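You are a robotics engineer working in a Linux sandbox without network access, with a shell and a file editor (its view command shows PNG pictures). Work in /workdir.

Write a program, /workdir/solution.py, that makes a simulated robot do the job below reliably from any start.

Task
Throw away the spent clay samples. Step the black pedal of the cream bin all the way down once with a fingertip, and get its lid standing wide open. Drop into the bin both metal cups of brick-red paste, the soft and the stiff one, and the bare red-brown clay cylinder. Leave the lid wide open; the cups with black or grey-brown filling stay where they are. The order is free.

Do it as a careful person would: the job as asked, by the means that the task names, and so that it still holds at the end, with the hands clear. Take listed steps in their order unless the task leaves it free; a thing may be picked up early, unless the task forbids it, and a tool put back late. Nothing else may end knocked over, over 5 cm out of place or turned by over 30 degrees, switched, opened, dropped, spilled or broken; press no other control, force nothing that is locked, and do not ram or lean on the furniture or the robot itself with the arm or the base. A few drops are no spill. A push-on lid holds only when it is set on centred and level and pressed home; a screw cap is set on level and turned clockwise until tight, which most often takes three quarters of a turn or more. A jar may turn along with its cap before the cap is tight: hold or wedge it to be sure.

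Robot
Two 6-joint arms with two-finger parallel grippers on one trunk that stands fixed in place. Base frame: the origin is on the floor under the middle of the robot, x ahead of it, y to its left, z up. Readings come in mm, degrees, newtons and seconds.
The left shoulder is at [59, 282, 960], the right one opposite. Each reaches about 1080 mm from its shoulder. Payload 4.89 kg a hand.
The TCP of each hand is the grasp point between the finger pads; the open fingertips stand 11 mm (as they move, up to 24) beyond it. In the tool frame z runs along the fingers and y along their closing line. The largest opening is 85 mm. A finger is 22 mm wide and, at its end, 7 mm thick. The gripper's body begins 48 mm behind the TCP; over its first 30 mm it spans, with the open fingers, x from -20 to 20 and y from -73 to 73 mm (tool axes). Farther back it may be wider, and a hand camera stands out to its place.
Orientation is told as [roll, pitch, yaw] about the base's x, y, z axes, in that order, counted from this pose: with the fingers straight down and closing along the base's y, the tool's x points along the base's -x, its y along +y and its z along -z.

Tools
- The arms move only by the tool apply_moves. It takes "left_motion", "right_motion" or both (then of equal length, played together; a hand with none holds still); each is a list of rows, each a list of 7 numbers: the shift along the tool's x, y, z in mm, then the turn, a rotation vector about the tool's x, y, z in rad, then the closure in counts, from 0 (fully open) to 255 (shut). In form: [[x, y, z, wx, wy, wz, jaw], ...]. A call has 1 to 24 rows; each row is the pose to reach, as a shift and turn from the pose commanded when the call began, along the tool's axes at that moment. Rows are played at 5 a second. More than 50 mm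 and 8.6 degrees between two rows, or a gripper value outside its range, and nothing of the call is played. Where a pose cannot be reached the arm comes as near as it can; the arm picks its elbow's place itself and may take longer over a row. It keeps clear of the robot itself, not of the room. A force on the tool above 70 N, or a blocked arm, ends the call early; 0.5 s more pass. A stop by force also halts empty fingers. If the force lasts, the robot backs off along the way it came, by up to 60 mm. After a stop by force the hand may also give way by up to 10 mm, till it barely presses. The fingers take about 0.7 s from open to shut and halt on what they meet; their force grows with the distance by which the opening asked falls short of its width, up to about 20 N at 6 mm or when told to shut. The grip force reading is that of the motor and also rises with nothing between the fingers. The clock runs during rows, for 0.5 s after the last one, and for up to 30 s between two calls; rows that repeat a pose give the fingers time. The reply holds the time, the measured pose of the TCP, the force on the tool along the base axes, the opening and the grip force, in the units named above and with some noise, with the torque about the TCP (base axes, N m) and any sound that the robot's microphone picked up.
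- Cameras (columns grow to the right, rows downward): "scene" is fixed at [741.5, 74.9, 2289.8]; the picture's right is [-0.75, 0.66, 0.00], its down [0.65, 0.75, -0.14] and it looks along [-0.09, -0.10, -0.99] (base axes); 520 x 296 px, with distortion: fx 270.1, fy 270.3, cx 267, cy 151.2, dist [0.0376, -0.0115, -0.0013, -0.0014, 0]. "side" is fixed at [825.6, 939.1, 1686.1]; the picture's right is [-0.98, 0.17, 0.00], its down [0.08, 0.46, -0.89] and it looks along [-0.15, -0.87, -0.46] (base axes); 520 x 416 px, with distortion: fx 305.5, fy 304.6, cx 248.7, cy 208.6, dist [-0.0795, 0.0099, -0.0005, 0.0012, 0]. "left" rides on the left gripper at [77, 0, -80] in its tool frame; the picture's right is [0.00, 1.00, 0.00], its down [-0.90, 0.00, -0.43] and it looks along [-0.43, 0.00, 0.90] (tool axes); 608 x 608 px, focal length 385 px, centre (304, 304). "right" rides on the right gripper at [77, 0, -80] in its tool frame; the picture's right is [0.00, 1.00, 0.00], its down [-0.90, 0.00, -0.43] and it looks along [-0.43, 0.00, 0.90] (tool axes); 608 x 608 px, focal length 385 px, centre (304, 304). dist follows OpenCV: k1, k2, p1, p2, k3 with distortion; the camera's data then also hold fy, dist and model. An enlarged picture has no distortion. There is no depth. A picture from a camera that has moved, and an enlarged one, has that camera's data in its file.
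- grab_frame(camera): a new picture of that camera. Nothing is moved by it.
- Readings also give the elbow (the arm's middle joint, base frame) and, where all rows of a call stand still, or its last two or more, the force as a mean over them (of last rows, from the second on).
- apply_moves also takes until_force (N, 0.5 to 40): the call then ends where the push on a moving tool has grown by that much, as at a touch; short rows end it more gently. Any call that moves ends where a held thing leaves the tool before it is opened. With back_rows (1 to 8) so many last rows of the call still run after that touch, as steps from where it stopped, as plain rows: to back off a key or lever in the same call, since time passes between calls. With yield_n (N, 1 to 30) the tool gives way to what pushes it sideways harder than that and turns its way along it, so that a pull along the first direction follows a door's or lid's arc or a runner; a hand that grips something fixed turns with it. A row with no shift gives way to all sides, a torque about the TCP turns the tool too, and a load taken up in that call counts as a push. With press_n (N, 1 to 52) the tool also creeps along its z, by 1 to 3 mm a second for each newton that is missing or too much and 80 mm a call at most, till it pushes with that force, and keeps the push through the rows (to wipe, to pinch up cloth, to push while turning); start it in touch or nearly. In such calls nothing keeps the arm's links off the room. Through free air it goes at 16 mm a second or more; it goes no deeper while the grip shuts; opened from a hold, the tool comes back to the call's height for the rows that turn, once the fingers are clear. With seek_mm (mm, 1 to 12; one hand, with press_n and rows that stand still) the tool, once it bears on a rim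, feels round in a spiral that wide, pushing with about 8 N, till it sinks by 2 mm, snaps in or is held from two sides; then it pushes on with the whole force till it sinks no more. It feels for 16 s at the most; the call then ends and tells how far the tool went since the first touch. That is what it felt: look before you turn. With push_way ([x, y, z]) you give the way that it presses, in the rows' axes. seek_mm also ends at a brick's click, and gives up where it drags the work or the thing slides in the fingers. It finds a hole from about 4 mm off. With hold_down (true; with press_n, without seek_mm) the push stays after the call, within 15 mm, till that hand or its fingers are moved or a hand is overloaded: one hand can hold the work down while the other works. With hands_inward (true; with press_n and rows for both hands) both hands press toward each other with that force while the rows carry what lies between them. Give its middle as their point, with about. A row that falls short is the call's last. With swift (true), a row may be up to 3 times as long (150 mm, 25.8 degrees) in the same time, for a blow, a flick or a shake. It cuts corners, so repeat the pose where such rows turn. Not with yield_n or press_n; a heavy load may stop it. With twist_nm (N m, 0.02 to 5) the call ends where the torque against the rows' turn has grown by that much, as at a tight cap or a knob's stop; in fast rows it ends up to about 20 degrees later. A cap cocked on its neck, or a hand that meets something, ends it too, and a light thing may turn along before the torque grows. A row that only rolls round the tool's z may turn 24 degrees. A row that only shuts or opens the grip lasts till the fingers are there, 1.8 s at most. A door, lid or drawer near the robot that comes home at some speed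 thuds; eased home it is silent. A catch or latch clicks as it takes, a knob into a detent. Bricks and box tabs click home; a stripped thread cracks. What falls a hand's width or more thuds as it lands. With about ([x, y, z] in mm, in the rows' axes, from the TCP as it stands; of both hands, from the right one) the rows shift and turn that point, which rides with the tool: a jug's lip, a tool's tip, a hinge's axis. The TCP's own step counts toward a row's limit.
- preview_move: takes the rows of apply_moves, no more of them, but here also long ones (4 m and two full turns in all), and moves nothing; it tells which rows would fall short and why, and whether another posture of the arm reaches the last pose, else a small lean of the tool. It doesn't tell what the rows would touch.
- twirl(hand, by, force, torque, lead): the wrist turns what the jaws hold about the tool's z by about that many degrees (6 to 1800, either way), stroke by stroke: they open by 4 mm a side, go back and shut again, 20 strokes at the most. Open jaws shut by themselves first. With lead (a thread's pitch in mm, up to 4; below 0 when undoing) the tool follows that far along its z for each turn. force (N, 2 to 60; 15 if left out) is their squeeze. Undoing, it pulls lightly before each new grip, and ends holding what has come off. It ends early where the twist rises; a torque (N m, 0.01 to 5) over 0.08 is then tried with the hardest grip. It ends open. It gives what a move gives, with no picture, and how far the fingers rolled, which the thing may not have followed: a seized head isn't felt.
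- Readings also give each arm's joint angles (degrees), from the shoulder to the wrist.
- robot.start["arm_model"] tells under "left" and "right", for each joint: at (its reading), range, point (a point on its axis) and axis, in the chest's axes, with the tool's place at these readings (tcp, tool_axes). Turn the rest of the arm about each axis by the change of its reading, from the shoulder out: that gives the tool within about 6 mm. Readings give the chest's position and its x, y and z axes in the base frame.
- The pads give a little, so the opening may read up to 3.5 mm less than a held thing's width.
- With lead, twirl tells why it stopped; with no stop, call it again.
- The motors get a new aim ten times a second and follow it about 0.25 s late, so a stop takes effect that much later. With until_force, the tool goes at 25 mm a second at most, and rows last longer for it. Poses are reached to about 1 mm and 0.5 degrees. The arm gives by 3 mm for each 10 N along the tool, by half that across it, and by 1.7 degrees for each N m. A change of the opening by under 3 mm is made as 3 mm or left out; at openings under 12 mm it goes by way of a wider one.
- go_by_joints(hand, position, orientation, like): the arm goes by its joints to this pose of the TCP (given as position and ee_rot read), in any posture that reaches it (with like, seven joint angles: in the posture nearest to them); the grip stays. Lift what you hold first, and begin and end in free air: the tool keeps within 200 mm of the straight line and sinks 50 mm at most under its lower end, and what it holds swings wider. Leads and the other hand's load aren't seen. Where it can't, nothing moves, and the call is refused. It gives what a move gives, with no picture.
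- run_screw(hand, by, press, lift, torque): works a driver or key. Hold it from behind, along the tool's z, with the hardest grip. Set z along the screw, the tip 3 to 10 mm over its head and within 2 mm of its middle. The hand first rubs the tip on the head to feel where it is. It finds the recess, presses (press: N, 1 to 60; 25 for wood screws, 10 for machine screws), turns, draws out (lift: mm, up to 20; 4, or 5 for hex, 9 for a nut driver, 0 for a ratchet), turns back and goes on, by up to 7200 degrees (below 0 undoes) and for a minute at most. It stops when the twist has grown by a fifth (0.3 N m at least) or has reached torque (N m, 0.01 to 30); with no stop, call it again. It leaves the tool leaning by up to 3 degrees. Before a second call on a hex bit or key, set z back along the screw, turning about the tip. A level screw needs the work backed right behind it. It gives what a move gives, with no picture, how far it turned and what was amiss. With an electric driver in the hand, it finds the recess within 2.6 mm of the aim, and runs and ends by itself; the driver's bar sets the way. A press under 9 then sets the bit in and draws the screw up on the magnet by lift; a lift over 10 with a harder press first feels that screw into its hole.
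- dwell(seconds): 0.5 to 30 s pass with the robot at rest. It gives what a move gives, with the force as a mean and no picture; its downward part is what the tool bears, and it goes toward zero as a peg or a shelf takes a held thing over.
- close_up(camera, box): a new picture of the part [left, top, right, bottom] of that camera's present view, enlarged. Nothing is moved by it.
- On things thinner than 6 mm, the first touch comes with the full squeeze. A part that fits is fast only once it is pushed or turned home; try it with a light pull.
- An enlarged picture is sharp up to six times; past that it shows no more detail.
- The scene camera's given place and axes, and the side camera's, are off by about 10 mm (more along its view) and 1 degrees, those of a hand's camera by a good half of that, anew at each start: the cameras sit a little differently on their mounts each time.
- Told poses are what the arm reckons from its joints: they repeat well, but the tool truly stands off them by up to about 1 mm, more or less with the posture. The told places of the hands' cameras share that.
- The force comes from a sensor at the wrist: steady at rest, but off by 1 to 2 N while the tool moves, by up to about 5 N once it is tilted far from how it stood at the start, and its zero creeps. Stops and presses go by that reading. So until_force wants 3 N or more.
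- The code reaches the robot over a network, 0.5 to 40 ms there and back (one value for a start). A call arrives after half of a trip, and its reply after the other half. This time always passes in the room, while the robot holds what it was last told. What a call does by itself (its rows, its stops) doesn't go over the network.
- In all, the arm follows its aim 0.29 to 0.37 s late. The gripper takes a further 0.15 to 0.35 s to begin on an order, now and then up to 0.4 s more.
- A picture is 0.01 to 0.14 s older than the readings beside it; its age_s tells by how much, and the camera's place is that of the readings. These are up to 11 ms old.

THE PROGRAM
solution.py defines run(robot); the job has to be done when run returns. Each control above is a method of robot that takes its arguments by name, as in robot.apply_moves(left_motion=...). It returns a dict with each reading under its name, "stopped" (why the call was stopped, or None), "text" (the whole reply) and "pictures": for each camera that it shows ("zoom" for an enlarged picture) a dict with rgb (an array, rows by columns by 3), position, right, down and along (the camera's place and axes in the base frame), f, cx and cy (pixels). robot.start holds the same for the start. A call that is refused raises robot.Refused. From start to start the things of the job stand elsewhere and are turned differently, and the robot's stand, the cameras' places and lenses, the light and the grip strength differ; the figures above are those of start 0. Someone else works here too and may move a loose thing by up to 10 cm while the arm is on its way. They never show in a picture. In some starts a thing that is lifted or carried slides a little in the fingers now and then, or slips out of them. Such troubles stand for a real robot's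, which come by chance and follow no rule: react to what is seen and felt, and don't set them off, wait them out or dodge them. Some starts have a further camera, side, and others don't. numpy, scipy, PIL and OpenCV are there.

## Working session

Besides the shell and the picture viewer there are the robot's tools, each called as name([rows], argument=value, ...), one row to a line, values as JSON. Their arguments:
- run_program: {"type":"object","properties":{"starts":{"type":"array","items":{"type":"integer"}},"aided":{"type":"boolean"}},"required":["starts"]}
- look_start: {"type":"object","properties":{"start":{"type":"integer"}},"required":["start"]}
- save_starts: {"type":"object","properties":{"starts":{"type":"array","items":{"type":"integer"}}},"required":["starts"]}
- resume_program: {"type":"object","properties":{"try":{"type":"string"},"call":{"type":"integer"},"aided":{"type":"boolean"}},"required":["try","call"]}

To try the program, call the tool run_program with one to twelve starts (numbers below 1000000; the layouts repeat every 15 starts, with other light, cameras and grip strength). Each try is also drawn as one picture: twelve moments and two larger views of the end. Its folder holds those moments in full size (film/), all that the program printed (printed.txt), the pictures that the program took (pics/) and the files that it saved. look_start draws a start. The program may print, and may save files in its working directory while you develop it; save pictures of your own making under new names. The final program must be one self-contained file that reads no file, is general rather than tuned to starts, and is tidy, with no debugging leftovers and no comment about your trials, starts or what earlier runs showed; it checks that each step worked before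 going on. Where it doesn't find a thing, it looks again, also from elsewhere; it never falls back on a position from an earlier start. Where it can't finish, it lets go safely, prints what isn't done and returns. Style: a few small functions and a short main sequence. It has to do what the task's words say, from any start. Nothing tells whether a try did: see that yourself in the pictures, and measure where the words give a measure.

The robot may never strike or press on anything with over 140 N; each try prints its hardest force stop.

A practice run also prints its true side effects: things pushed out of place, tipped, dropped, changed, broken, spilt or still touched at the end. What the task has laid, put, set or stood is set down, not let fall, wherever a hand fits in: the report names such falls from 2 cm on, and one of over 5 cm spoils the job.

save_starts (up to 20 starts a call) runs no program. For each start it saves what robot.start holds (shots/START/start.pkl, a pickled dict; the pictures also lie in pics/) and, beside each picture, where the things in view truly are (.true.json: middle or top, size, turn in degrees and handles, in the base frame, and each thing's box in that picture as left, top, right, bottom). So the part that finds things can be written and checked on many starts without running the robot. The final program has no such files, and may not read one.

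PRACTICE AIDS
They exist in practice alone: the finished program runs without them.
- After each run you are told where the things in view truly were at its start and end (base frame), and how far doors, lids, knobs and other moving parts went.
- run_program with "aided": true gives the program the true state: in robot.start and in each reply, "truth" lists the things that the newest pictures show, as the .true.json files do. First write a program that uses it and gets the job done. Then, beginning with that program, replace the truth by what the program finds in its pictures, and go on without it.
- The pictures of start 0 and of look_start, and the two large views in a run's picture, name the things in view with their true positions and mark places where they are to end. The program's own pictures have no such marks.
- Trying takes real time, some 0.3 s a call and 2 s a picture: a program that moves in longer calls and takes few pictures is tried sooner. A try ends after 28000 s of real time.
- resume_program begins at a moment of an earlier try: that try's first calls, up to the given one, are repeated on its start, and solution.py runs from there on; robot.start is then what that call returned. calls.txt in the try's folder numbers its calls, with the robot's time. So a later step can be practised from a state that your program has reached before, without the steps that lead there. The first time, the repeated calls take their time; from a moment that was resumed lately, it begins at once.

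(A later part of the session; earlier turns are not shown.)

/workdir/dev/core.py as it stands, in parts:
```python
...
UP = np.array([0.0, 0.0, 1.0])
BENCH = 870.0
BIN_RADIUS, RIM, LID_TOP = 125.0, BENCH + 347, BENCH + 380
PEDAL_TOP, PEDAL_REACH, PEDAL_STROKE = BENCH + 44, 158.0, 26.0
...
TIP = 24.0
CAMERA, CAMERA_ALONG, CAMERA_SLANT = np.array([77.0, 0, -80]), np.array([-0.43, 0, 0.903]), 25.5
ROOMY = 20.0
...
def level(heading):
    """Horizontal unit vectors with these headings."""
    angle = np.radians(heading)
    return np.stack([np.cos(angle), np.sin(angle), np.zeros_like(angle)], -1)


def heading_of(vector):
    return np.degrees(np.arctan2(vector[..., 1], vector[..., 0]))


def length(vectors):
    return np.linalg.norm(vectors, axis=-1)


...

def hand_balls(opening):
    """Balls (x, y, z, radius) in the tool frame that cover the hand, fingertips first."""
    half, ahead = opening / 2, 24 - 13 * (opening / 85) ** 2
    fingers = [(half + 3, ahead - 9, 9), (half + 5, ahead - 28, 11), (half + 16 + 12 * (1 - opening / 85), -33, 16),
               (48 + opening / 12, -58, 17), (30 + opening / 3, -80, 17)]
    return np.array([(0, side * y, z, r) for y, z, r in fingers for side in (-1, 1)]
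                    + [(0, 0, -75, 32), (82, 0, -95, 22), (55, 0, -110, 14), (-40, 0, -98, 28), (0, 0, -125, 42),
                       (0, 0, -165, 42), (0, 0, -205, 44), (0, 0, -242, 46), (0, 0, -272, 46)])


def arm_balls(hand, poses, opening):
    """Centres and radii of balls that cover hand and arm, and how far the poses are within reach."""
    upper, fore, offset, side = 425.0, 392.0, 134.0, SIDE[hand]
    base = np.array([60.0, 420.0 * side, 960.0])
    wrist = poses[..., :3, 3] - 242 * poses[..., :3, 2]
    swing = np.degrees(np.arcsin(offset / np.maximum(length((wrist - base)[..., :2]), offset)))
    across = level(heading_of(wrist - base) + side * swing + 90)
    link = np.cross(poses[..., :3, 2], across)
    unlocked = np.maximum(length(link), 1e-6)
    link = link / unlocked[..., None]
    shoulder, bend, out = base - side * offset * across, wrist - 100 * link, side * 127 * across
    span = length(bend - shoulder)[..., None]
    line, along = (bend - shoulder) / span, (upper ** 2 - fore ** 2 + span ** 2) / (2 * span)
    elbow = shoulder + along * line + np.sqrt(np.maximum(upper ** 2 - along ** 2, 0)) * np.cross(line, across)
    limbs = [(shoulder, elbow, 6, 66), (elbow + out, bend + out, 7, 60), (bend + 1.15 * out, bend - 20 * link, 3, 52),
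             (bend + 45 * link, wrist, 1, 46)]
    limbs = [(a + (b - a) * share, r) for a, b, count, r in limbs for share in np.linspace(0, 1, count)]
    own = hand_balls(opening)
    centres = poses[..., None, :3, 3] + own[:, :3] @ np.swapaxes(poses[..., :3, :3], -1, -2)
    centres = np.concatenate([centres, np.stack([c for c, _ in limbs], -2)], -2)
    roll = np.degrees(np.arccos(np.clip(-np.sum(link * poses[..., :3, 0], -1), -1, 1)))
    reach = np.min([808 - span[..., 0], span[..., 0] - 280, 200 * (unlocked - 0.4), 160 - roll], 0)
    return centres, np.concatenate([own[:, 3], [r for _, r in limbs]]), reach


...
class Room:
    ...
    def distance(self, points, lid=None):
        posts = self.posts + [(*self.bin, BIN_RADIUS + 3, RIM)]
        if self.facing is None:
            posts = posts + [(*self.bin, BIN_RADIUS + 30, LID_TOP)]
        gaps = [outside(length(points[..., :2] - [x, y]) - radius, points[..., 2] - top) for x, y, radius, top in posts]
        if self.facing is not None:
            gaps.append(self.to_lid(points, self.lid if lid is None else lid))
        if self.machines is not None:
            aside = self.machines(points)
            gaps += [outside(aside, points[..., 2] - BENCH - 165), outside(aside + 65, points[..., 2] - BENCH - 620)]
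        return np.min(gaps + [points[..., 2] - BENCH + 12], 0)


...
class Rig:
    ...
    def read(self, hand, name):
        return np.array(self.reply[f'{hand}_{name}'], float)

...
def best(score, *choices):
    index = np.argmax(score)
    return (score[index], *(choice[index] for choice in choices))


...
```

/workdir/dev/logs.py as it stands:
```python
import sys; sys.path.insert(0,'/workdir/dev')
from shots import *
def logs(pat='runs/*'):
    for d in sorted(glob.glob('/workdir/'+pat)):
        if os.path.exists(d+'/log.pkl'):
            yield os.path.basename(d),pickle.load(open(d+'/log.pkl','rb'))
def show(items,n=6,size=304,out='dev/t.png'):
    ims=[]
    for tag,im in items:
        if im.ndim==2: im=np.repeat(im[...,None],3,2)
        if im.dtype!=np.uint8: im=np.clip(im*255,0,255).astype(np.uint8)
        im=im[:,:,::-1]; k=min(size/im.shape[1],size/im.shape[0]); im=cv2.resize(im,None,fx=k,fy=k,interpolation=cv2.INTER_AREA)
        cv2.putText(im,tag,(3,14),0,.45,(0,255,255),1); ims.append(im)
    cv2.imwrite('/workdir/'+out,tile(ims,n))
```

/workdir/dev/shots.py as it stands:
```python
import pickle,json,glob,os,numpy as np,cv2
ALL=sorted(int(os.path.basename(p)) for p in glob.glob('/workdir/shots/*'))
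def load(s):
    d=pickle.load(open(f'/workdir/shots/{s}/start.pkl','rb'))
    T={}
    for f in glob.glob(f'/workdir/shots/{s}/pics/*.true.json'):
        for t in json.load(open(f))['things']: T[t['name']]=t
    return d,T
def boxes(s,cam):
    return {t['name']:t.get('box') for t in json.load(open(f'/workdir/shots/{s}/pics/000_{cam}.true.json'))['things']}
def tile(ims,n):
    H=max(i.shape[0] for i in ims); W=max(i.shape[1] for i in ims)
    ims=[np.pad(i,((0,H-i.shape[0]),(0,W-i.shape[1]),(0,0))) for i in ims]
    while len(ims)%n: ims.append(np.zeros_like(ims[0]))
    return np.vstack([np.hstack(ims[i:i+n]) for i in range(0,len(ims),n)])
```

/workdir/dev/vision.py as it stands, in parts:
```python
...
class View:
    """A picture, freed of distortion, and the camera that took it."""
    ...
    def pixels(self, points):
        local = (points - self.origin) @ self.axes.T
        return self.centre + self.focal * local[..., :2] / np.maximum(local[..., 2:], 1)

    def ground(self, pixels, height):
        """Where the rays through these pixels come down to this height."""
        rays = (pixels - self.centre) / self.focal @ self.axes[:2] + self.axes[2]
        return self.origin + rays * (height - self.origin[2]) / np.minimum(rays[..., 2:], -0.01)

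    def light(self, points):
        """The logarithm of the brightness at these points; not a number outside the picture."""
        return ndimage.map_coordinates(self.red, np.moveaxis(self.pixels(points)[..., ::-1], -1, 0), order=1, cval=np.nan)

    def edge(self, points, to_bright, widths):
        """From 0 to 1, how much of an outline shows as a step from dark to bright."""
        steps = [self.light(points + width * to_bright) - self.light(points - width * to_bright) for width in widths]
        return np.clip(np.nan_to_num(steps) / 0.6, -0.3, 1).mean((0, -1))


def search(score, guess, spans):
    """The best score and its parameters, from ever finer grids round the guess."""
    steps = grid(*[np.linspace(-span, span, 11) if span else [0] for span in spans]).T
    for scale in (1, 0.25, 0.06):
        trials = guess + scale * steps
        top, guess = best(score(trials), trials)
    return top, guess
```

View /workdir/dev/t.png

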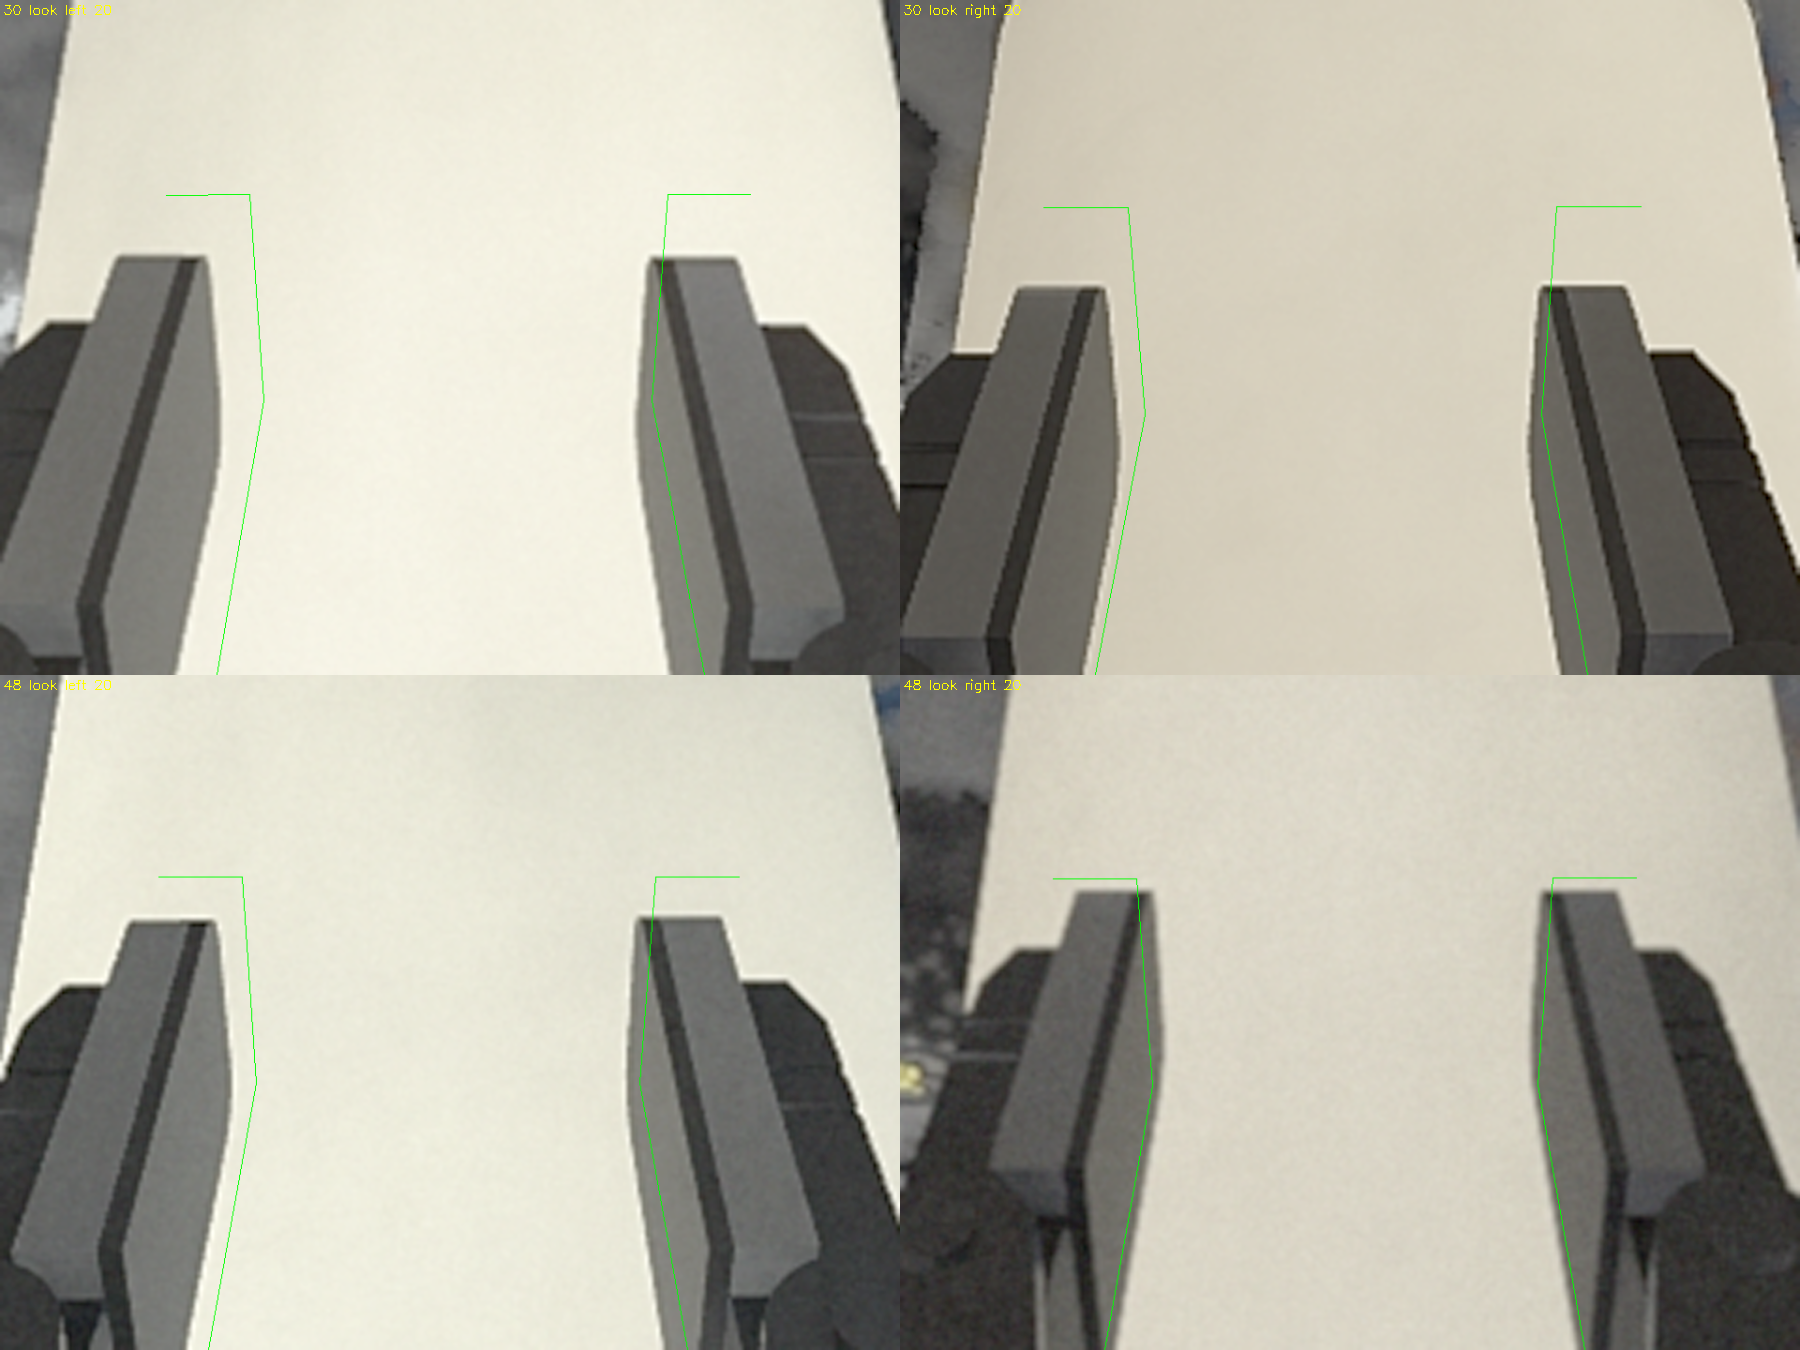

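```bash
cd /workdir && cat >> dev/vision.py <<'E'


def fit_fingers(view, opening):
    """How well the half-open fingertips show against the bin, and the camera's offset on its mount."""
    half, ahead = opening / 2, reach_ahead(opening)
    outline = [((x, half, ahead), (0, -1, 0)) for x in (-8, -3, 3, 8)]
    outline += [((-11, half, ahead - back), (0, -1, 0)) for back in (5, 15)]
    outline += [((11, half + out, ahead), (0, 0, 1)) for out in (2, 3, 4, 5)]
    points, to_bright = np.concatenate([outline, np.multiply(outline, [1, -1, 1])]).transpose(1, 0, 2)
    to_base = CAMERA_AXES.T @ view.axes
    points = view.origin + (points - CAMERA) @ to_base
    return search(lambda offsets: view.edge(points - (offsets @ view.axes)[:, None], to_bright @ to_base, (2.5, 1, 0.3)),
                  np.zeros(3), (14, 14, 30))


def wall_score(view, centres, foot=None):
    """How well the foot and the sides of the bin's cream wall show, for each of these centres."""
    foot = WALL_FOOT if foot is None else foot
    to_camera = view.origin[:2] - centres.mean(0)
    heading, spread = heading_of(to_camera), np.degrees(np.arccos(BIN_RADIUS / length(to_camera)))
    outward = level(heading + spread * np.concatenate([np.linspace(-0.9, 0.9, 16), [-1] * 6, [1] * 6]))
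    heights = np.concatenate([[0] * 16, *[np.linspace(25, 125, 6)] * 2])
    points = np.pad(centres, ((0, 0), (0, 1)))[:, None] + BIN_RADIUS * outward + np.outer(foot + heights, UP)
    return view.edge(points, np.where(heights[:, None] > 0, -outward, UP), (10, 4, 1.2))
E
python3 - <<'E'
s=open('/workdir/dev/core.py').read()
s=s.replace("CAMERA, CAMERA_ALONG, CAMERA_SLANT = np.array([77.0, 0, -80]), np.array([-0.43, 0, 0.903]), 25.5","CAMERA, CAMERA_SLANT = np.array([77.0, 0, -80]), 25.5\nCAMERA_AXES = np.array([[0, 1, 0], [-0.903, 0, -0.429], [-0.429, 0, 0.903]])\nWALL_FOOT = BENCH + 25")
s=s.replace("CAMERA_ALONG","CAMERA_AXES[2]")
s=s.replace('''def hand_balls(opening):''','''def reach_ahead(opening):
    """How far the fingertips stand beyond the TCP."""
    return TIP - 13 * (opening / 85) ** 2


def hand_balls(opening):''').replace("opening / 2, 24 - 13 * (opening / 85) ** 2","opening / 2, reach_ahead(opening)")
s=s.replace("160 - roll], 0)","160 - roll,\n                    length(elbow[..., :2] - [-120, 0]) - 260], 0)")
open('/workdir/dev/core.py','w').write(s)
E
cat > dev/dbg.py <<'E'
import sys; sys.path.insert(0,'dev')
from logs import *
exec(open('dev/core.py').read()+open('dev/vision.py').read())
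np.set_printoptions(precision=1,suppress=True,linewidth=200)
offs=[];E=[]
for d,L in logs('runs/011*'):
    T0=load(int(d[9:]))[1]; c=np.array(T0['pedal bin']['centre'][:2]); off={}
    out=''
    for tag,p,T,r in L:
        if tag.startswith('look'):
            h=tag.split()[1]; s,o=fit_fingers(View(p),r[h+'_width']); off[h]=o; offs.append(o); out+=f' {h[0]} {s:.2f} {o}'
        if tag.split()[0] in('look','watch','pedal','pedal2'):
            h=tag.split()[1]; v=View(p,off[h])
            def sc(t): return np.concatenate([wall_score(v,t[t[:,2]==z,:2],z) for z in [0]*0] or [np.zeros(0)])
            res=[(*search(lambda t:wall_score(v,t,z),c+[7,-9],(50,50)),z) for z in range(885,905,1)]
            s,e,z=max(res,key=lambda x:x[0]); u=(c-v.origin[:2]); u/=length(u)
            E.append((tag.split()[0],s,(e-c)@u,np.cross(u,e-c),z))
    print(d[9:],out)
print(np.mean(offs,0),np.std(offs,0))
for k in('look','watch','pedal','pedal2'):
    a=np.array([e[1:] for e in E if e[0]==k]); print(k,len(a),'mean',np.round(a.mean(0),2).tolist(),'std',np.round(a.std(0),2).tolist(),'min',np.round(a.min(0),2).tolist(),'max',np.round(a.max(0),2).tolist())
E
python3 dev/dbg.py 2>&1 | grep -v Deprec
```

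```text
  E.append((tag.split()[0],s,(e-c)@u,np.cross(u,e-c),z))
137  l 0.93 [ 1.  -0.9  5.6] l 0.91 [ 1.2 -1.   4.6] r 0.92 [-0.5 -2.6  0.4] r 0.88 [-0.5 -2.5  0.3]
138  l 0.95 [ 9.3  0.5 13.5] l 0.94 [ 9.3  0.5 13.1] r 0.93 [-2.1  3.  -3.1] r 0.92 [-2.1  3.3 -2.7]
23  l 0.94 [-3.3 -3.3 18. ] l 0.92 [-3.3 -3.3 18. ] r 0.98 [ 3.2 -2.6  0.3] r 0.95 [ 3.2 -2.6 -0.1]
30  l 0.94 [ 1.9 -3.1  6.1] l 0.93 [ 1.9 -3.   6.1] r 0.96 [ 2.3 -6.   3.3] r 0.95 [ 2.4 -5.8  3.4]
32  l 0.95 [-0.3 -4.9  2.6] l 0.94 [-0.3 -4.7  3. ] r 0.95 [-0.9 -0.3  7.6] r 0.93 [-0.9 -0.3  7.2]
33  l 0.96 [-6.1 -3.8 10.2] l 0.95 [-6.1 -3.8 10.2] r 0.94 [5.1 0.7 4.5] r 0.92 [5.1 0.7 4.1]
39  l 0.92 [ 0.2 -0.7 -1.9] l 0.90 [ 0.2 -0.5 -2.3] r 0.94 [10.1  0.4 -0.7] r 0.92 [10.2  0.5 -1.1]
48  l 0.95 [ 2.1 -2.6  2.2] l 0.92 [ 2.1 -2.6  2.2] r 0.91 [ 0.5 -1.6 -5.6] r 0.90 [ 0.4 -1.9 -7.8]
49  l 0.94 [-5.1 -6.  -6.4] l 0.94 [-5.1 -6.  -6.4] r 0.91 [ 6.  -7.5  3.1] r 0.89 [ 6.  -7.5  3.1]
57  l 0.91 [-1.7 -3.   1.8] l 0.90 [-1.8 -3.1  1.2] r 0.93 [-1.2 -5.8 -3.1] r 0.90 [-1.2 -5.8 -3.4]
70  l 0.96 [ 0.   2.8 -3.4] l 0.95 [ 0.   2.8 -3.4] r 0.94 [ 3.9 -1.4  0.4] r 0.91 [ 3.9 -1.4  0. ]
92  l 0.94 [1.9 3.  2.6] l 0.91 [1.9 3.  2.2] r 0.94 [2.3 5.9 1.9] r 0.93 [2.3 5.9 1.9]
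[ 1.2 -1.6  2.4] [3.8 3.2 5.7]
look 48 mean [0.8, 8.02, -0.6, 890.69] std [0.07, 1.73, 2.14, 1.92] min [0.67, 4.68, -4.45, 885.0] max [0.94, 11.92, 4.93, 895.0]
watch 24 mean [0.8, 9.45, -1.14, 889.21] std [0.08, 4.79, 3.95, 3.88] min [0.63, 0.82, -7.54, 885.0] max [0.95, 19.35, 9.21, 901.0]
pedal 12 mean [0.73, 5.72, -0.58, 893.67] std [0.04, 1.23, 1.12, 1.89] min [0.66, 4.2, -2.71, 890.0] max [0.79, 7.68, 1.56, 896.0]
pedal2 12 mean [0.52, 5.53, -0.24, 894.83] std [0.03, 1.05, 1.06, 0.8] min [0.47, 3.85, -1.79, 894.0] max [0.57, 7.76, 2.23, 896.0]
```

```bash
cd /workdir && cat > dev/dbg.py <<'E'
import sys,warnings; sys.path.insert(0,'dev'); warnings.simplefilter('ignore')
from logs import *
exec(open('dev/core.py').read()+open('dev/vision.py').read())
np.set_printoptions(precision=1,suppress=True,linewidth=200)
V=[];it=[]
for d,L in logs('runs/011*'):
    T0=load(int(d[9:]))[1]; c=np.array(T0['pedal bin']['centre'][:2]); off={}; fa=T0['pedal bin']['yaw']-90
    for tag,p,T,r in L:
        if tag.startswith('look'):
            h=tag.split()[1]; s,o=fit_fingers(View(p),r[h+'_width']); off[h]=o
        if tag.split()[0] in('look','watch','pedal','pedal2'):
            h=tag.split()[1]; v=View(p,off[h]); V.append((tag.split()[0],v,c,fa,d[9:]))
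            if tag.startswith('pedal') and d[9:] in('30','32','70'):
                a,b=np.meshgrid(np.arange(100,200,.25),np.arange(-70,70,.25),indexing='ij')
                pts=np.append(c,914)+a[...,None]*level(fa)+b[...,None]*level(fa+90)
                im=np.exp(np.nan_to_num(v.light(pts))); im=(np.clip(im/255,0,1)**.6*255).astype(np.uint8); im=np.repeat(im[...,None],3,2)
                for k in range(0,100,10): cv2.line(im,(0,k*4),(20,k*4),(255,0,0),1); cv2.putText(im,str(100+k),(22,k*4+4),0,.4,(255,0,0),1)
                for k in range(0,140,10): cv2.line(im,(k*4,380),(k*4,400),(255,0,0),1)
                it.append((d[9:]+tag,im))
show(it,2,560)
pickle.dump([(k,v.__dict__,c,fa,n) for k,v,c,fa,n in V],open('/tmp/V.pkl','wb'))
for R,z in[(123,895),(123,897),(122.5,896),(122,897)]:
    BIN_RADIUS=R;E=[]
    for k,v,c,fa,n in V:
        s,e=search(lambda t:wall_score(v,t,z),c+[7,-9],(50,50)); u=(c-v.origin[:2]); u/=length(u); E.append((k,s,(e-c)@u,np.cross(u,e-c)))
    print(R,z)
    for k in('look','watch','pedal','pedal2'):
        a=np.array([e[1:] for e in E if e[0]==k]); print('  ',k,len(a),'mean',np.round(a.mean(0),2).tolist(),'std',np.round(a.std(0),2).tolist(),'min',np.round(a.min(0),2).tolist(),'max',np.round(a.max(0),2).tolist())
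E
python3 dev/dbg.py 2>&1
```

```text
123 895
   look 48 mean [0.79, 1.16, -0.63] std [0.07, 2.46, 2.05] min [0.67, -4.24, -4.55] max [0.93, 6.13, 4.54]
   watch 24 mean [0.79, -0.59, -1.13] std [0.08, 7.04, 3.94] min [0.63, -17.29, -7.52] max [0.95, 14.05, 9.24]
   pedal 12 mean [0.72, 1.57, -0.51] std [0.04, 1.43, 1.09] min [0.65, -1.13, -2.89] max [0.78, 4.51, 1.47]
   pedal2 12 mean [0.48, 1.2, -3.12] std [0.08, 13.08, 16.66] min [0.28, -34.81, -55.15] max [0.56, 28.41, 19.92]
123 897
   look 48 mean [0.78, -0.61, -0.67] std [0.07, 2.4, 2.12] min [0.64, -6.25, -5.06] max [0.92, 4.42, 4.52]
   watch 24 mean [0.78, -2.91, -1.24] std [0.08, 7.29, 3.91] min [0.63, -19.96, -7.62] max [0.93, 12.95, 9.25]
   pedal 12 mean [0.72, 0.33, -0.61] std [0.05, 1.5, 1.17] min [0.64, -2.43, -3.25] max [0.79, 3.32, 1.16]
   pedal2 12 mean [0.5, 2.62, 1.45] std [0.05, 7.13, 5.96] min [0.39, -0.58, -1.6] max [0.58, 26.04, 21.06]
122.5 896
   look 48 mean [0.79, -0.54, -0.59] std [0.07, 2.42, 2.1] min [0.67, -5.93, -4.42] max [0.93, 4.74, 4.63]
   watch 24 mean [0.79, -2.58, -1.1] std [0.08, 7.14, 3.92] min [0.63, -19.13, -7.57] max [0.94, 12.23, 9.25]
   pedal 12 mean [0.72, 0.17, -0.63] std [0.04, 1.62, 1.05] min [0.65, -3.02, -2.81] max [0.79, 3.22, 1.16]
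   pedal2 12 mean [0.5, 2.51, 1.57] std [0.04, 7.34, 6.13] min [0.4, -1.02, -2.0] max [0.57, 26.64, 21.65]
122 897
   look 48 mean [0.79, -2.21, -0.57] std [0.07, 2.47, 2.06] min [0.66, -7.6, -4.29] max [0.93, 3.32, 4.79]
   watch 24 mean [0.79, -4.9, -1.1] std [0.08, 7.14, 3.88] min [0.63, -21.43, -7.45] max [0.94, 9.68, 9.25]
   pedal 12 mean [0.73, -1.18, -0.57] std [0.04, 1.5, 1.09] min [0.65, -4.27, -2.76] max [0.79, 1.94, 1.37]
   pedal2 12 mean [0.49, 2.28, 4.94] std [0.07, 8.16, 12.24] min [0.31, -2.41, -1.51] max [0.58, 24.14, 40.48]
```

View /workdir/dev/t.png

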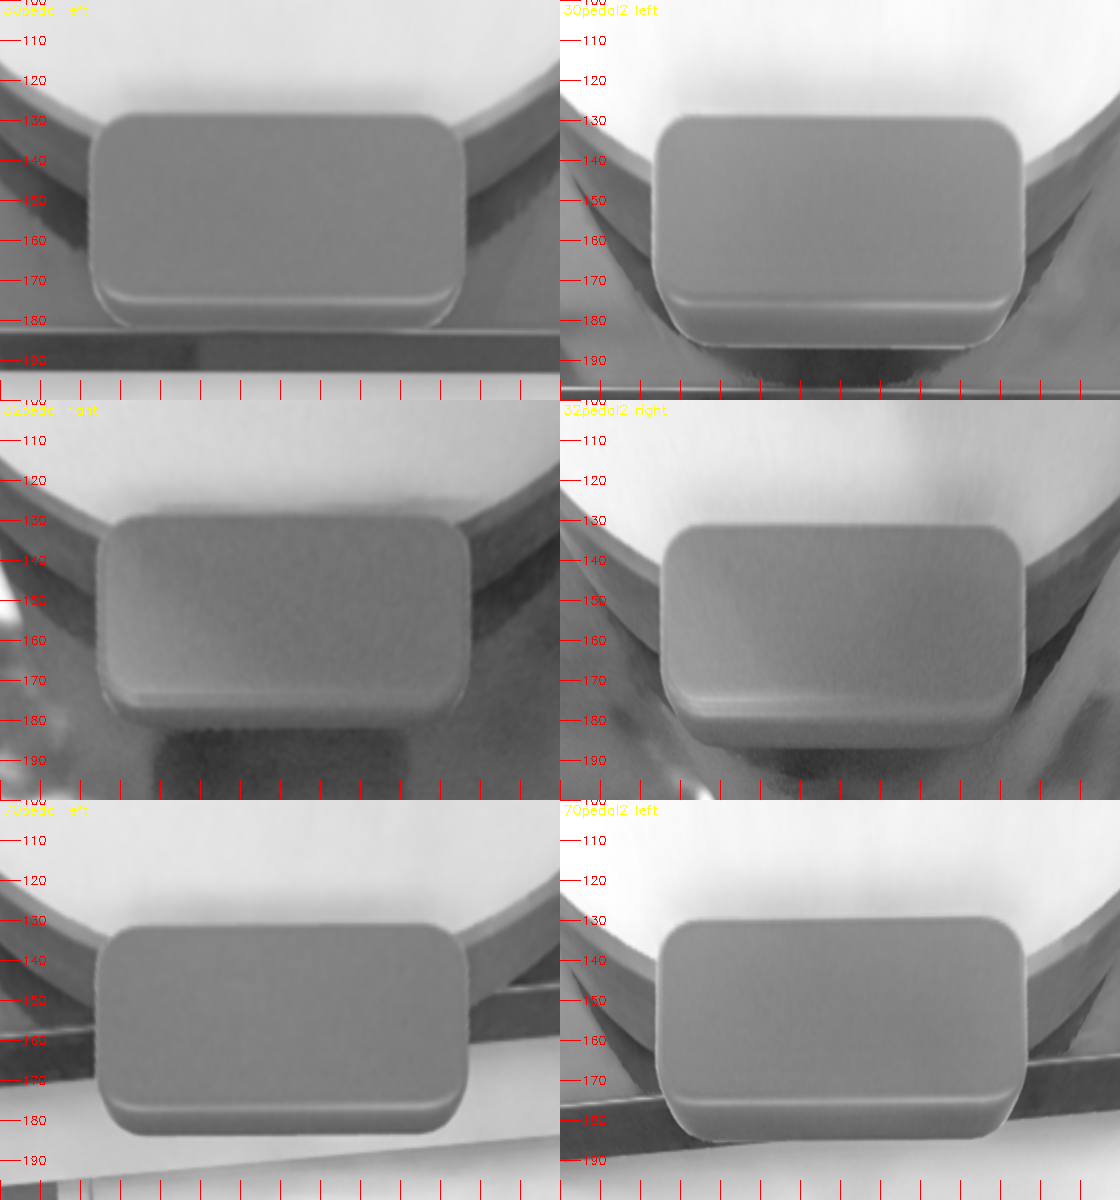

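```bash
cd /workdir && python3 - <<'E'
s=open('/workdir/dev/vision.py').read()
s=s[:s.index("def wall_score")]+'''def fit_wall(view, guess, span=50):
    """How well the foot and the sides of the bin's cream wall show near the guess, and its centre."""
    to_camera = view.origin[:2] - guess
    spread = np.degrees(np.arccos(BIN_RADIUS / length(to_camera)))
    outward = level(heading_of(to_camera) + spread * np.concatenate([np.linspace(-0.9, 0.9, 16), [-1] * 6, [1] * 6]))
    heights = np.concatenate([[0] * 16, *[np.linspace(25, 125, 6)] * 2])
    points, to_bright = BIN_RADIUS * outward + np.outer(heights, UP), np.where(heights[:, None] > 0, -outward, UP)
    score, foot = search(lambda feet: view.edge(feet[:, None] + points, to_bright, (10, 4, 1.2)),
                         np.append(guess, WALL_FOOT), (span, span, 0))
    return score, foot[:2]


def fit_pedal(view, centre):
    """How well the pedal shows as a dark notch in the foot of the wall, and which way it points."""
    headings = heading_of(view.origin[:2] - centre) + np.arange(-70, 71)
    outline = [((129, y, 0), (0, 0, 1)) for y in np.linspace(-36, 36, 9)]
    outline += [((x, side * y, 0), (-0.5, side, 0)) for x, y in ((131, 41), (134, 44.5), (137, 46)) for side in (-1, 1)]
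    points, to_bright = np.swapaxes(outline, 0, 1)[:, None] @ np.stack(np.broadcast_arrays(
        level(headings), level(headings + 90), UP), 1)
    return best(view.edge(np.append(centre, PEDAL_TOP) + points, to_bright, (8, 5, 2.5)), headings)
'''
open('/workdir/dev/vision.py','w').write(s)
s=open('/workdir/dev/core.py').read()
s=s.replace("WALL_FOOT = BENCH + 25","WALL_FOOT = BENCH + 26").replace("BIN_RADIUS, RIM, LID_TOP = 125.0","BIN_RADIUS, RIM, LID_TOP = 123.0").replace("BIN_RADIUS + 3, RIM","BIN_RADIUS + 5, RIM").replace("BIN_RADIUS + 30, LID_TOP","BIN_RADIUS + 32, LID_TOP")
open('/workdir/dev/core.py','w').write(s)
E
cat > dev/dbg.py <<'E'
import sys,warnings; sys.path.insert(0,'dev'); warnings.simplefilter('ignore')
from logs import *
exec(open('dev/core.py').read()+open('dev/vision.py').read())
np.set_printoptions(precision=1,suppress=True,linewidth=200)
rows=[]
for k,dd,c,fa,n in pickle.load(open('/tmp/V.pkl','rb')):
    v=View.__new__(View); v.__dict__=dd
    s,e=fit_wall(v,c+[17,-19]) if k!='pedal2' else fit_wall(v,c+[2,-1],8)
    sp,f=fit_pedal(v,e)
    rel=(fa-heading_of(v.origin[:2]-c)+180)%360-180
    rows.append((k,abs(round(rel)),n,round(s,2),round(length(e-c),1),round(sp,2),round((f-fa+180)%360-180,1)))
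for k in('look','pedal','pedal2'):
    print(k,' | '.join(' '.join(map(str,r[1:2]+r[3:])) for r in sorted(rows) if r[0]==k))
E
python3 dev/dbg.py 2>&1
```

```text
look 0 0.75 4.3 0.92 -1.2 | 1 0.69 2.8 0.9 0.4 | 1 0.67 3.1 0.91 -0.1 | 3 0.7 2.5 0.96 0.4 | 3 0.66 3.9 0.94 0.0 | 5 0.66 6.9 0.95 0.7 | 9 0.69 3.8 0.93 0.2 | 9 0.69 5.3 0.92 -0.6 | 31 0.73 4.2 0.66 -2.0 | 33 0.75 2.2 0.71 -1.7 | 37 0.75 3.0 0.65 2.0 | 37 0.73 2.5 0.63 -3.7 | 38 0.72 0.8 0.62 -1.7 | 38 0.82 4.2 0.64 1.5 | 38 0.76 1.8 0.67 1.9 | 39 0.77 4.5 0.7 0.7 | 40 0.8 3.9 0.65 1.0 | 40 0.76 5.3 0.64 -1.8 | 42 0.8 2.9 0.58 -4.2 | 43 0.85 3.0 0.55 -4.4 | 44 0.84 6.7 0.56 5.9 | 44 0.75 0.9 0.49 -5.5 | 45 0.78 1.6 0.53 -4.4 | 45 0.75 1.8 0.5 -6.1 | 46 0.72 3.3 0.52 -5.6 | 46 0.73 1.7 0.47 -4.7 | 48 0.82 4.1 0.57 1.8 | 48 0.84 4.2 0.55 4.5 | 59 0.91 2.9 0.51 -114.3 | 60 0.86 2.3 0.53 -114.3 | 61 0.89 1.9 0.5 -113.0 | 71 0.81 2.3 0.36 -21.3 | 72 0.72 5.7 0.37 -18.1 | 74 0.87 3.5 0.62 -118.4 | 79 0.81 5.2 0.47 -133.5 | 81 0.83 0.6 0.52 -37.4 | 86 0.91 2.5 0.62 -41.0 | 86 0.72 1.9 0.58 -40.3 | 87 0.78 1.2 0.5 -40.6 | 88 0.92 2.7 0.63 -39.9 | 123 0.8 0.6 0.43 -72.4 | 125 0.81 1.1 0.47 175.7 | 125 0.74 2.3 0.41 -74.1 | 127 0.88 0.4 0.38 -68.7 | 165 0.71 1.1 0.34 141.1 | 165 0.85 0.3 0.45 -118.2 | 166 0.84 2.2 0.36 -117.4 | 168 0.83 2.3 0.37 -118.3
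pedal 0 0.69 3.2 0.69 2.5 | 0 0.73 1.1 0.73 0.0 | 0 0.75 0.4 0.76 0.7 | 0 0.68 1.2 0.68 1.5 | 0 0.73 1.7 0.73 -1.0 | 0 0.75 1.7 0.74 1.4 | 0 0.72 2.4 0.74 0.1 | 1 0.74 0.9 0.72 0.8 | 1 0.73 3.0 0.72 -0.7 | 1 0.75 3.9 0.79 -1.1 | 1 0.65 1.0 0.67 4.0 | 2 0.66 2.6 0.65 0.9
pedal2 0 0.54 3.0 0.95 -0.0 | 0 0.53 0.6 0.96 0.1 | 0 0.5 0.3 1.0 -0.5 | 0 0.54 1.1 0.94 0.3 | 0 0.53 2.3 0.97 -0.3 | 0 0.57 2.2 1.0 -0.2 | 0 0.52 0.8 1.0 0.3 | 0 0.46 2.0 0.94 0.7 | 1 0.48 1.1 0.99 -0.2 | 1 0.49 2.0 0.96 0.4 | 1 0.52 3.1 1.0 0.0 | 2 0.51 2.6 0.96 -0.2
```

```bash
cd /workdir && python3 - <<'E'
s=open('/workdir/dev/vision.py').read()
s=s[:s.index("def fit_pedal")]+'''def fit_pedal(view, centre):
    """How well the pedal shows as a dark notch in the foot of the wall, and which way it points."""
    to_camera = view.origin[:2] - centre
    around = heading_of(to_camera) + np.degrees(np.arccos(BIN_RADIUS / length(to_camera))) * np.linspace(-0.85, 0.85, 150)
    wall = np.append(centre, WALL_FOOT + 8) + BIN_RADIUS * level(around)
    dark = np.clip(np.nan_to_num(view.light(wall + 24 * UP) - view.light(wall)) * 4 - 1, 0, 1)
    crossing = view.ground(view.pixels(wall), PEDAL_TOP) - np.append(centre, 0)
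    headings = heading_of(to_camera) + np.arange(-80, 81)
    hidden = (level(headings) @ crossing.T > PEDAL_BACK - 3) & (abs(level(headings + 90) @ crossing.T) < PEDAL_HALF)
    return best(np.minimum(hidden, dark).sum(1) / np.maximum(np.maximum(hidden, dark).sum(1), 25), headings)
'''
open('/workdir/dev/vision.py','w').write(s)
s=open('/workdir/dev/core.py').read()
s=s.replace("WALL_FOOT = BENCH + 26","WALL_FOOT = BENCH + 26\nPEDAL_BACK, PEDAL_HALF = 129.0, 46.0")
open('/workdir/dev/core.py','w').write(s)
E
python3 dev/dbg.py 2>&1
```

```text
look 0 0.75 4.3 0.79 -5.2 | 1 0.69 2.8 0.79 4.4 | 1 0.67 3.1 0.84 2.9 | 3 0.7 2.5 0.81 -1.6 | 3 0.66 3.9 0.77 2.0 | 5 0.66 6.9 0.81 -2.3 | 9 0.69 3.8 0.85 -2.8 | 9 0.69 5.3 0.8 -3.6 | 31 0.73 4.2 0.78 3.0 | 33 0.75 2.2 0.84 1.3 | 37 0.75 3.0 0.74 -3.0 | 37 0.73 2.5 0.81 1.3 | 38 0.72 0.8 0.72 3.3 | 38 0.82 4.2 0.67 -3.5 | 38 0.76 1.8 0.84 -2.1 | 39 0.77 4.5 0.88 -3.3 | 40 0.8 3.9 0.75 -3.0 | 40 0.76 5.3 0.78 3.2 | 42 0.8 2.9 0.79 1.8 | 43 0.85 3.0 0.69 3.6 | 44 0.84 6.7 0.72 -1.1 | 44 0.75 0.9 0.86 -0.5 | 45 0.78 1.6 0.66 3.6 | 45 0.75 1.8 0.82 -1.1 | 46 0.72 3.3 0.92 1.4 | 46 0.73 1.7 0.88 -0.7 | 48 0.82 4.1 0.87 -3.2 | 48 0.84 4.2 0.68 -3.5 | 59 0.91 2.9 0.31 -8.3 | 60 0.86 2.3 0.33 -9.3 | 61 0.89 1.9 0.32 -10.0 | 71 0.81 2.3 0.0 -151.3 | 72 0.72 5.7 0.0 -19.1 | 74 0.87 3.5 0.0 -154.4 | 79 0.81 5.2 0.0 -159.5 | 81 0.83 0.6 0.0 -161.4 | 86 0.91 2.5 0.0 -166.0 | 86 0.72 1.9 0.0 -166.3 | 87 0.78 1.2 0.0 -166.6 | 88 0.92 2.7 0.0 -167.9 | 123 0.8 0.6 0.0 156.6 | 125 0.81 1.1 0.0 154.7 | 125 0.74 2.3 0.0 154.9 | 127 0.88 0.4 0.0 153.3 | 165 0.71 1.1 0.0 115.1 | 165 0.85 0.3 0.0 114.8 | 166 0.84 2.2 0.0 113.6 | 168 0.83 2.3 0.0 111.7
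pedal 0 0.69 3.2 0.87 0.5 | 0 0.73 1.1 0.77 -4.0 | 0 0.75 0.4 0.86 -2.3 | 0 0.68 1.2 0.91 2.5 | 0 0.73 1.7 0.84 -2.0 | 0 0.75 1.7 0.84 0.4 | 0 0.72 2.4 0.84 -1.9 | 1 0.74 0.9 0.84 -1.2 | 1 0.73 3.0 0.79 -1.7 | 1 0.75 3.9 0.83 0.9 | 1 0.65 1.0 0.9 1.0 | 2 0.66 2.6 0.92 0.9
pedal2 0 0.54 3.0 0.74 -2.0 | 0 0.53 0.6 0.73 -1.9 | 0 0.5 0.3 0.81 -0.5 | 0 0.54 1.1 0.72 -2.7 | 0 0.53 2.3 0.78 -1.3 | 0 0.57 2.2 0.81 -0.2 | 0 0.52 0.8 0.75 -0.7 | 0 0.46 2.0 0.71 2.7 | 1 0.48 1.1 0.91 -2.2 | 1 0.49 2.0 0.75 -1.6 | 1 0.52 3.1 0.8 1.0 | 2 0.51 2.6 0.75 -0.2
```

```bash
cd /workdir && for cfg in "5 - 2|3|46" "5 - 2|6|48" "5 - 2|9|50" "4 - 1|9|50"; do IFS='|' read a b c <<< "$cfg"; sed -i -E "s/view.light\(wall\)\) \* [0-9] - [0-9]/view.light(wall)) * $a/; s/PEDAL_BACK - [0-9]+/PEDAL_BACK - $b/" dev/vision.py; sed -i -E "s/PEDAL_HALF = 129.0, [0-9.]+/PEDAL_HALF = 129.0, $c.0/" dev/core.py; cat >> dev/dbg.py <<'E'
E
python3 - <<'E'
src=open('/workdir/dev/dbg.py').read().split("for k in('look','pedal','pedal2')")[0]
exec(src)
for k in('look','pedal','pedal2'):
    a=np.array([r[5:] for r in rows if r[0]==k and r[1]<50]); print(k,'score',a[:,0].min(),a[:,0].mean().round(2),'err',a[:,1].std().round(1),abs(a[:,1]).max(),end=' ; ')
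print(max(r[5] for r in rows if r[0]=='look' and r[1]>70))
E
done
```

```text
look score 0.56 0.74 err 3.5 6.2 ; pedal score 0.74 0.8 err 2.3 5.0 ; pedal2 score 0.7 0.76 err 1.5 2.7 ; 0.0
look score 0.56 0.69 err 5.6 8.6 ; pedal score 0.62 0.68 err 5.9 8.0 ; pedal2 score 0.66 0.72 err 1.9 3.3 ; 0.0
look score 0.56 0.68 err 6.7 11.5 ; pedal score 0.57 0.63 err 5.0 9.0 ; pedal2 score 0.63 0.69 err 1.3 4.2 ; 0.0
look score 0.61 0.73 err 5.6 9.6 ; pedal score 0.61 0.67 err 2.8 8.0 ; pedal2 score 0.64 0.7 err 1.3 4.2 ; 0.0
```

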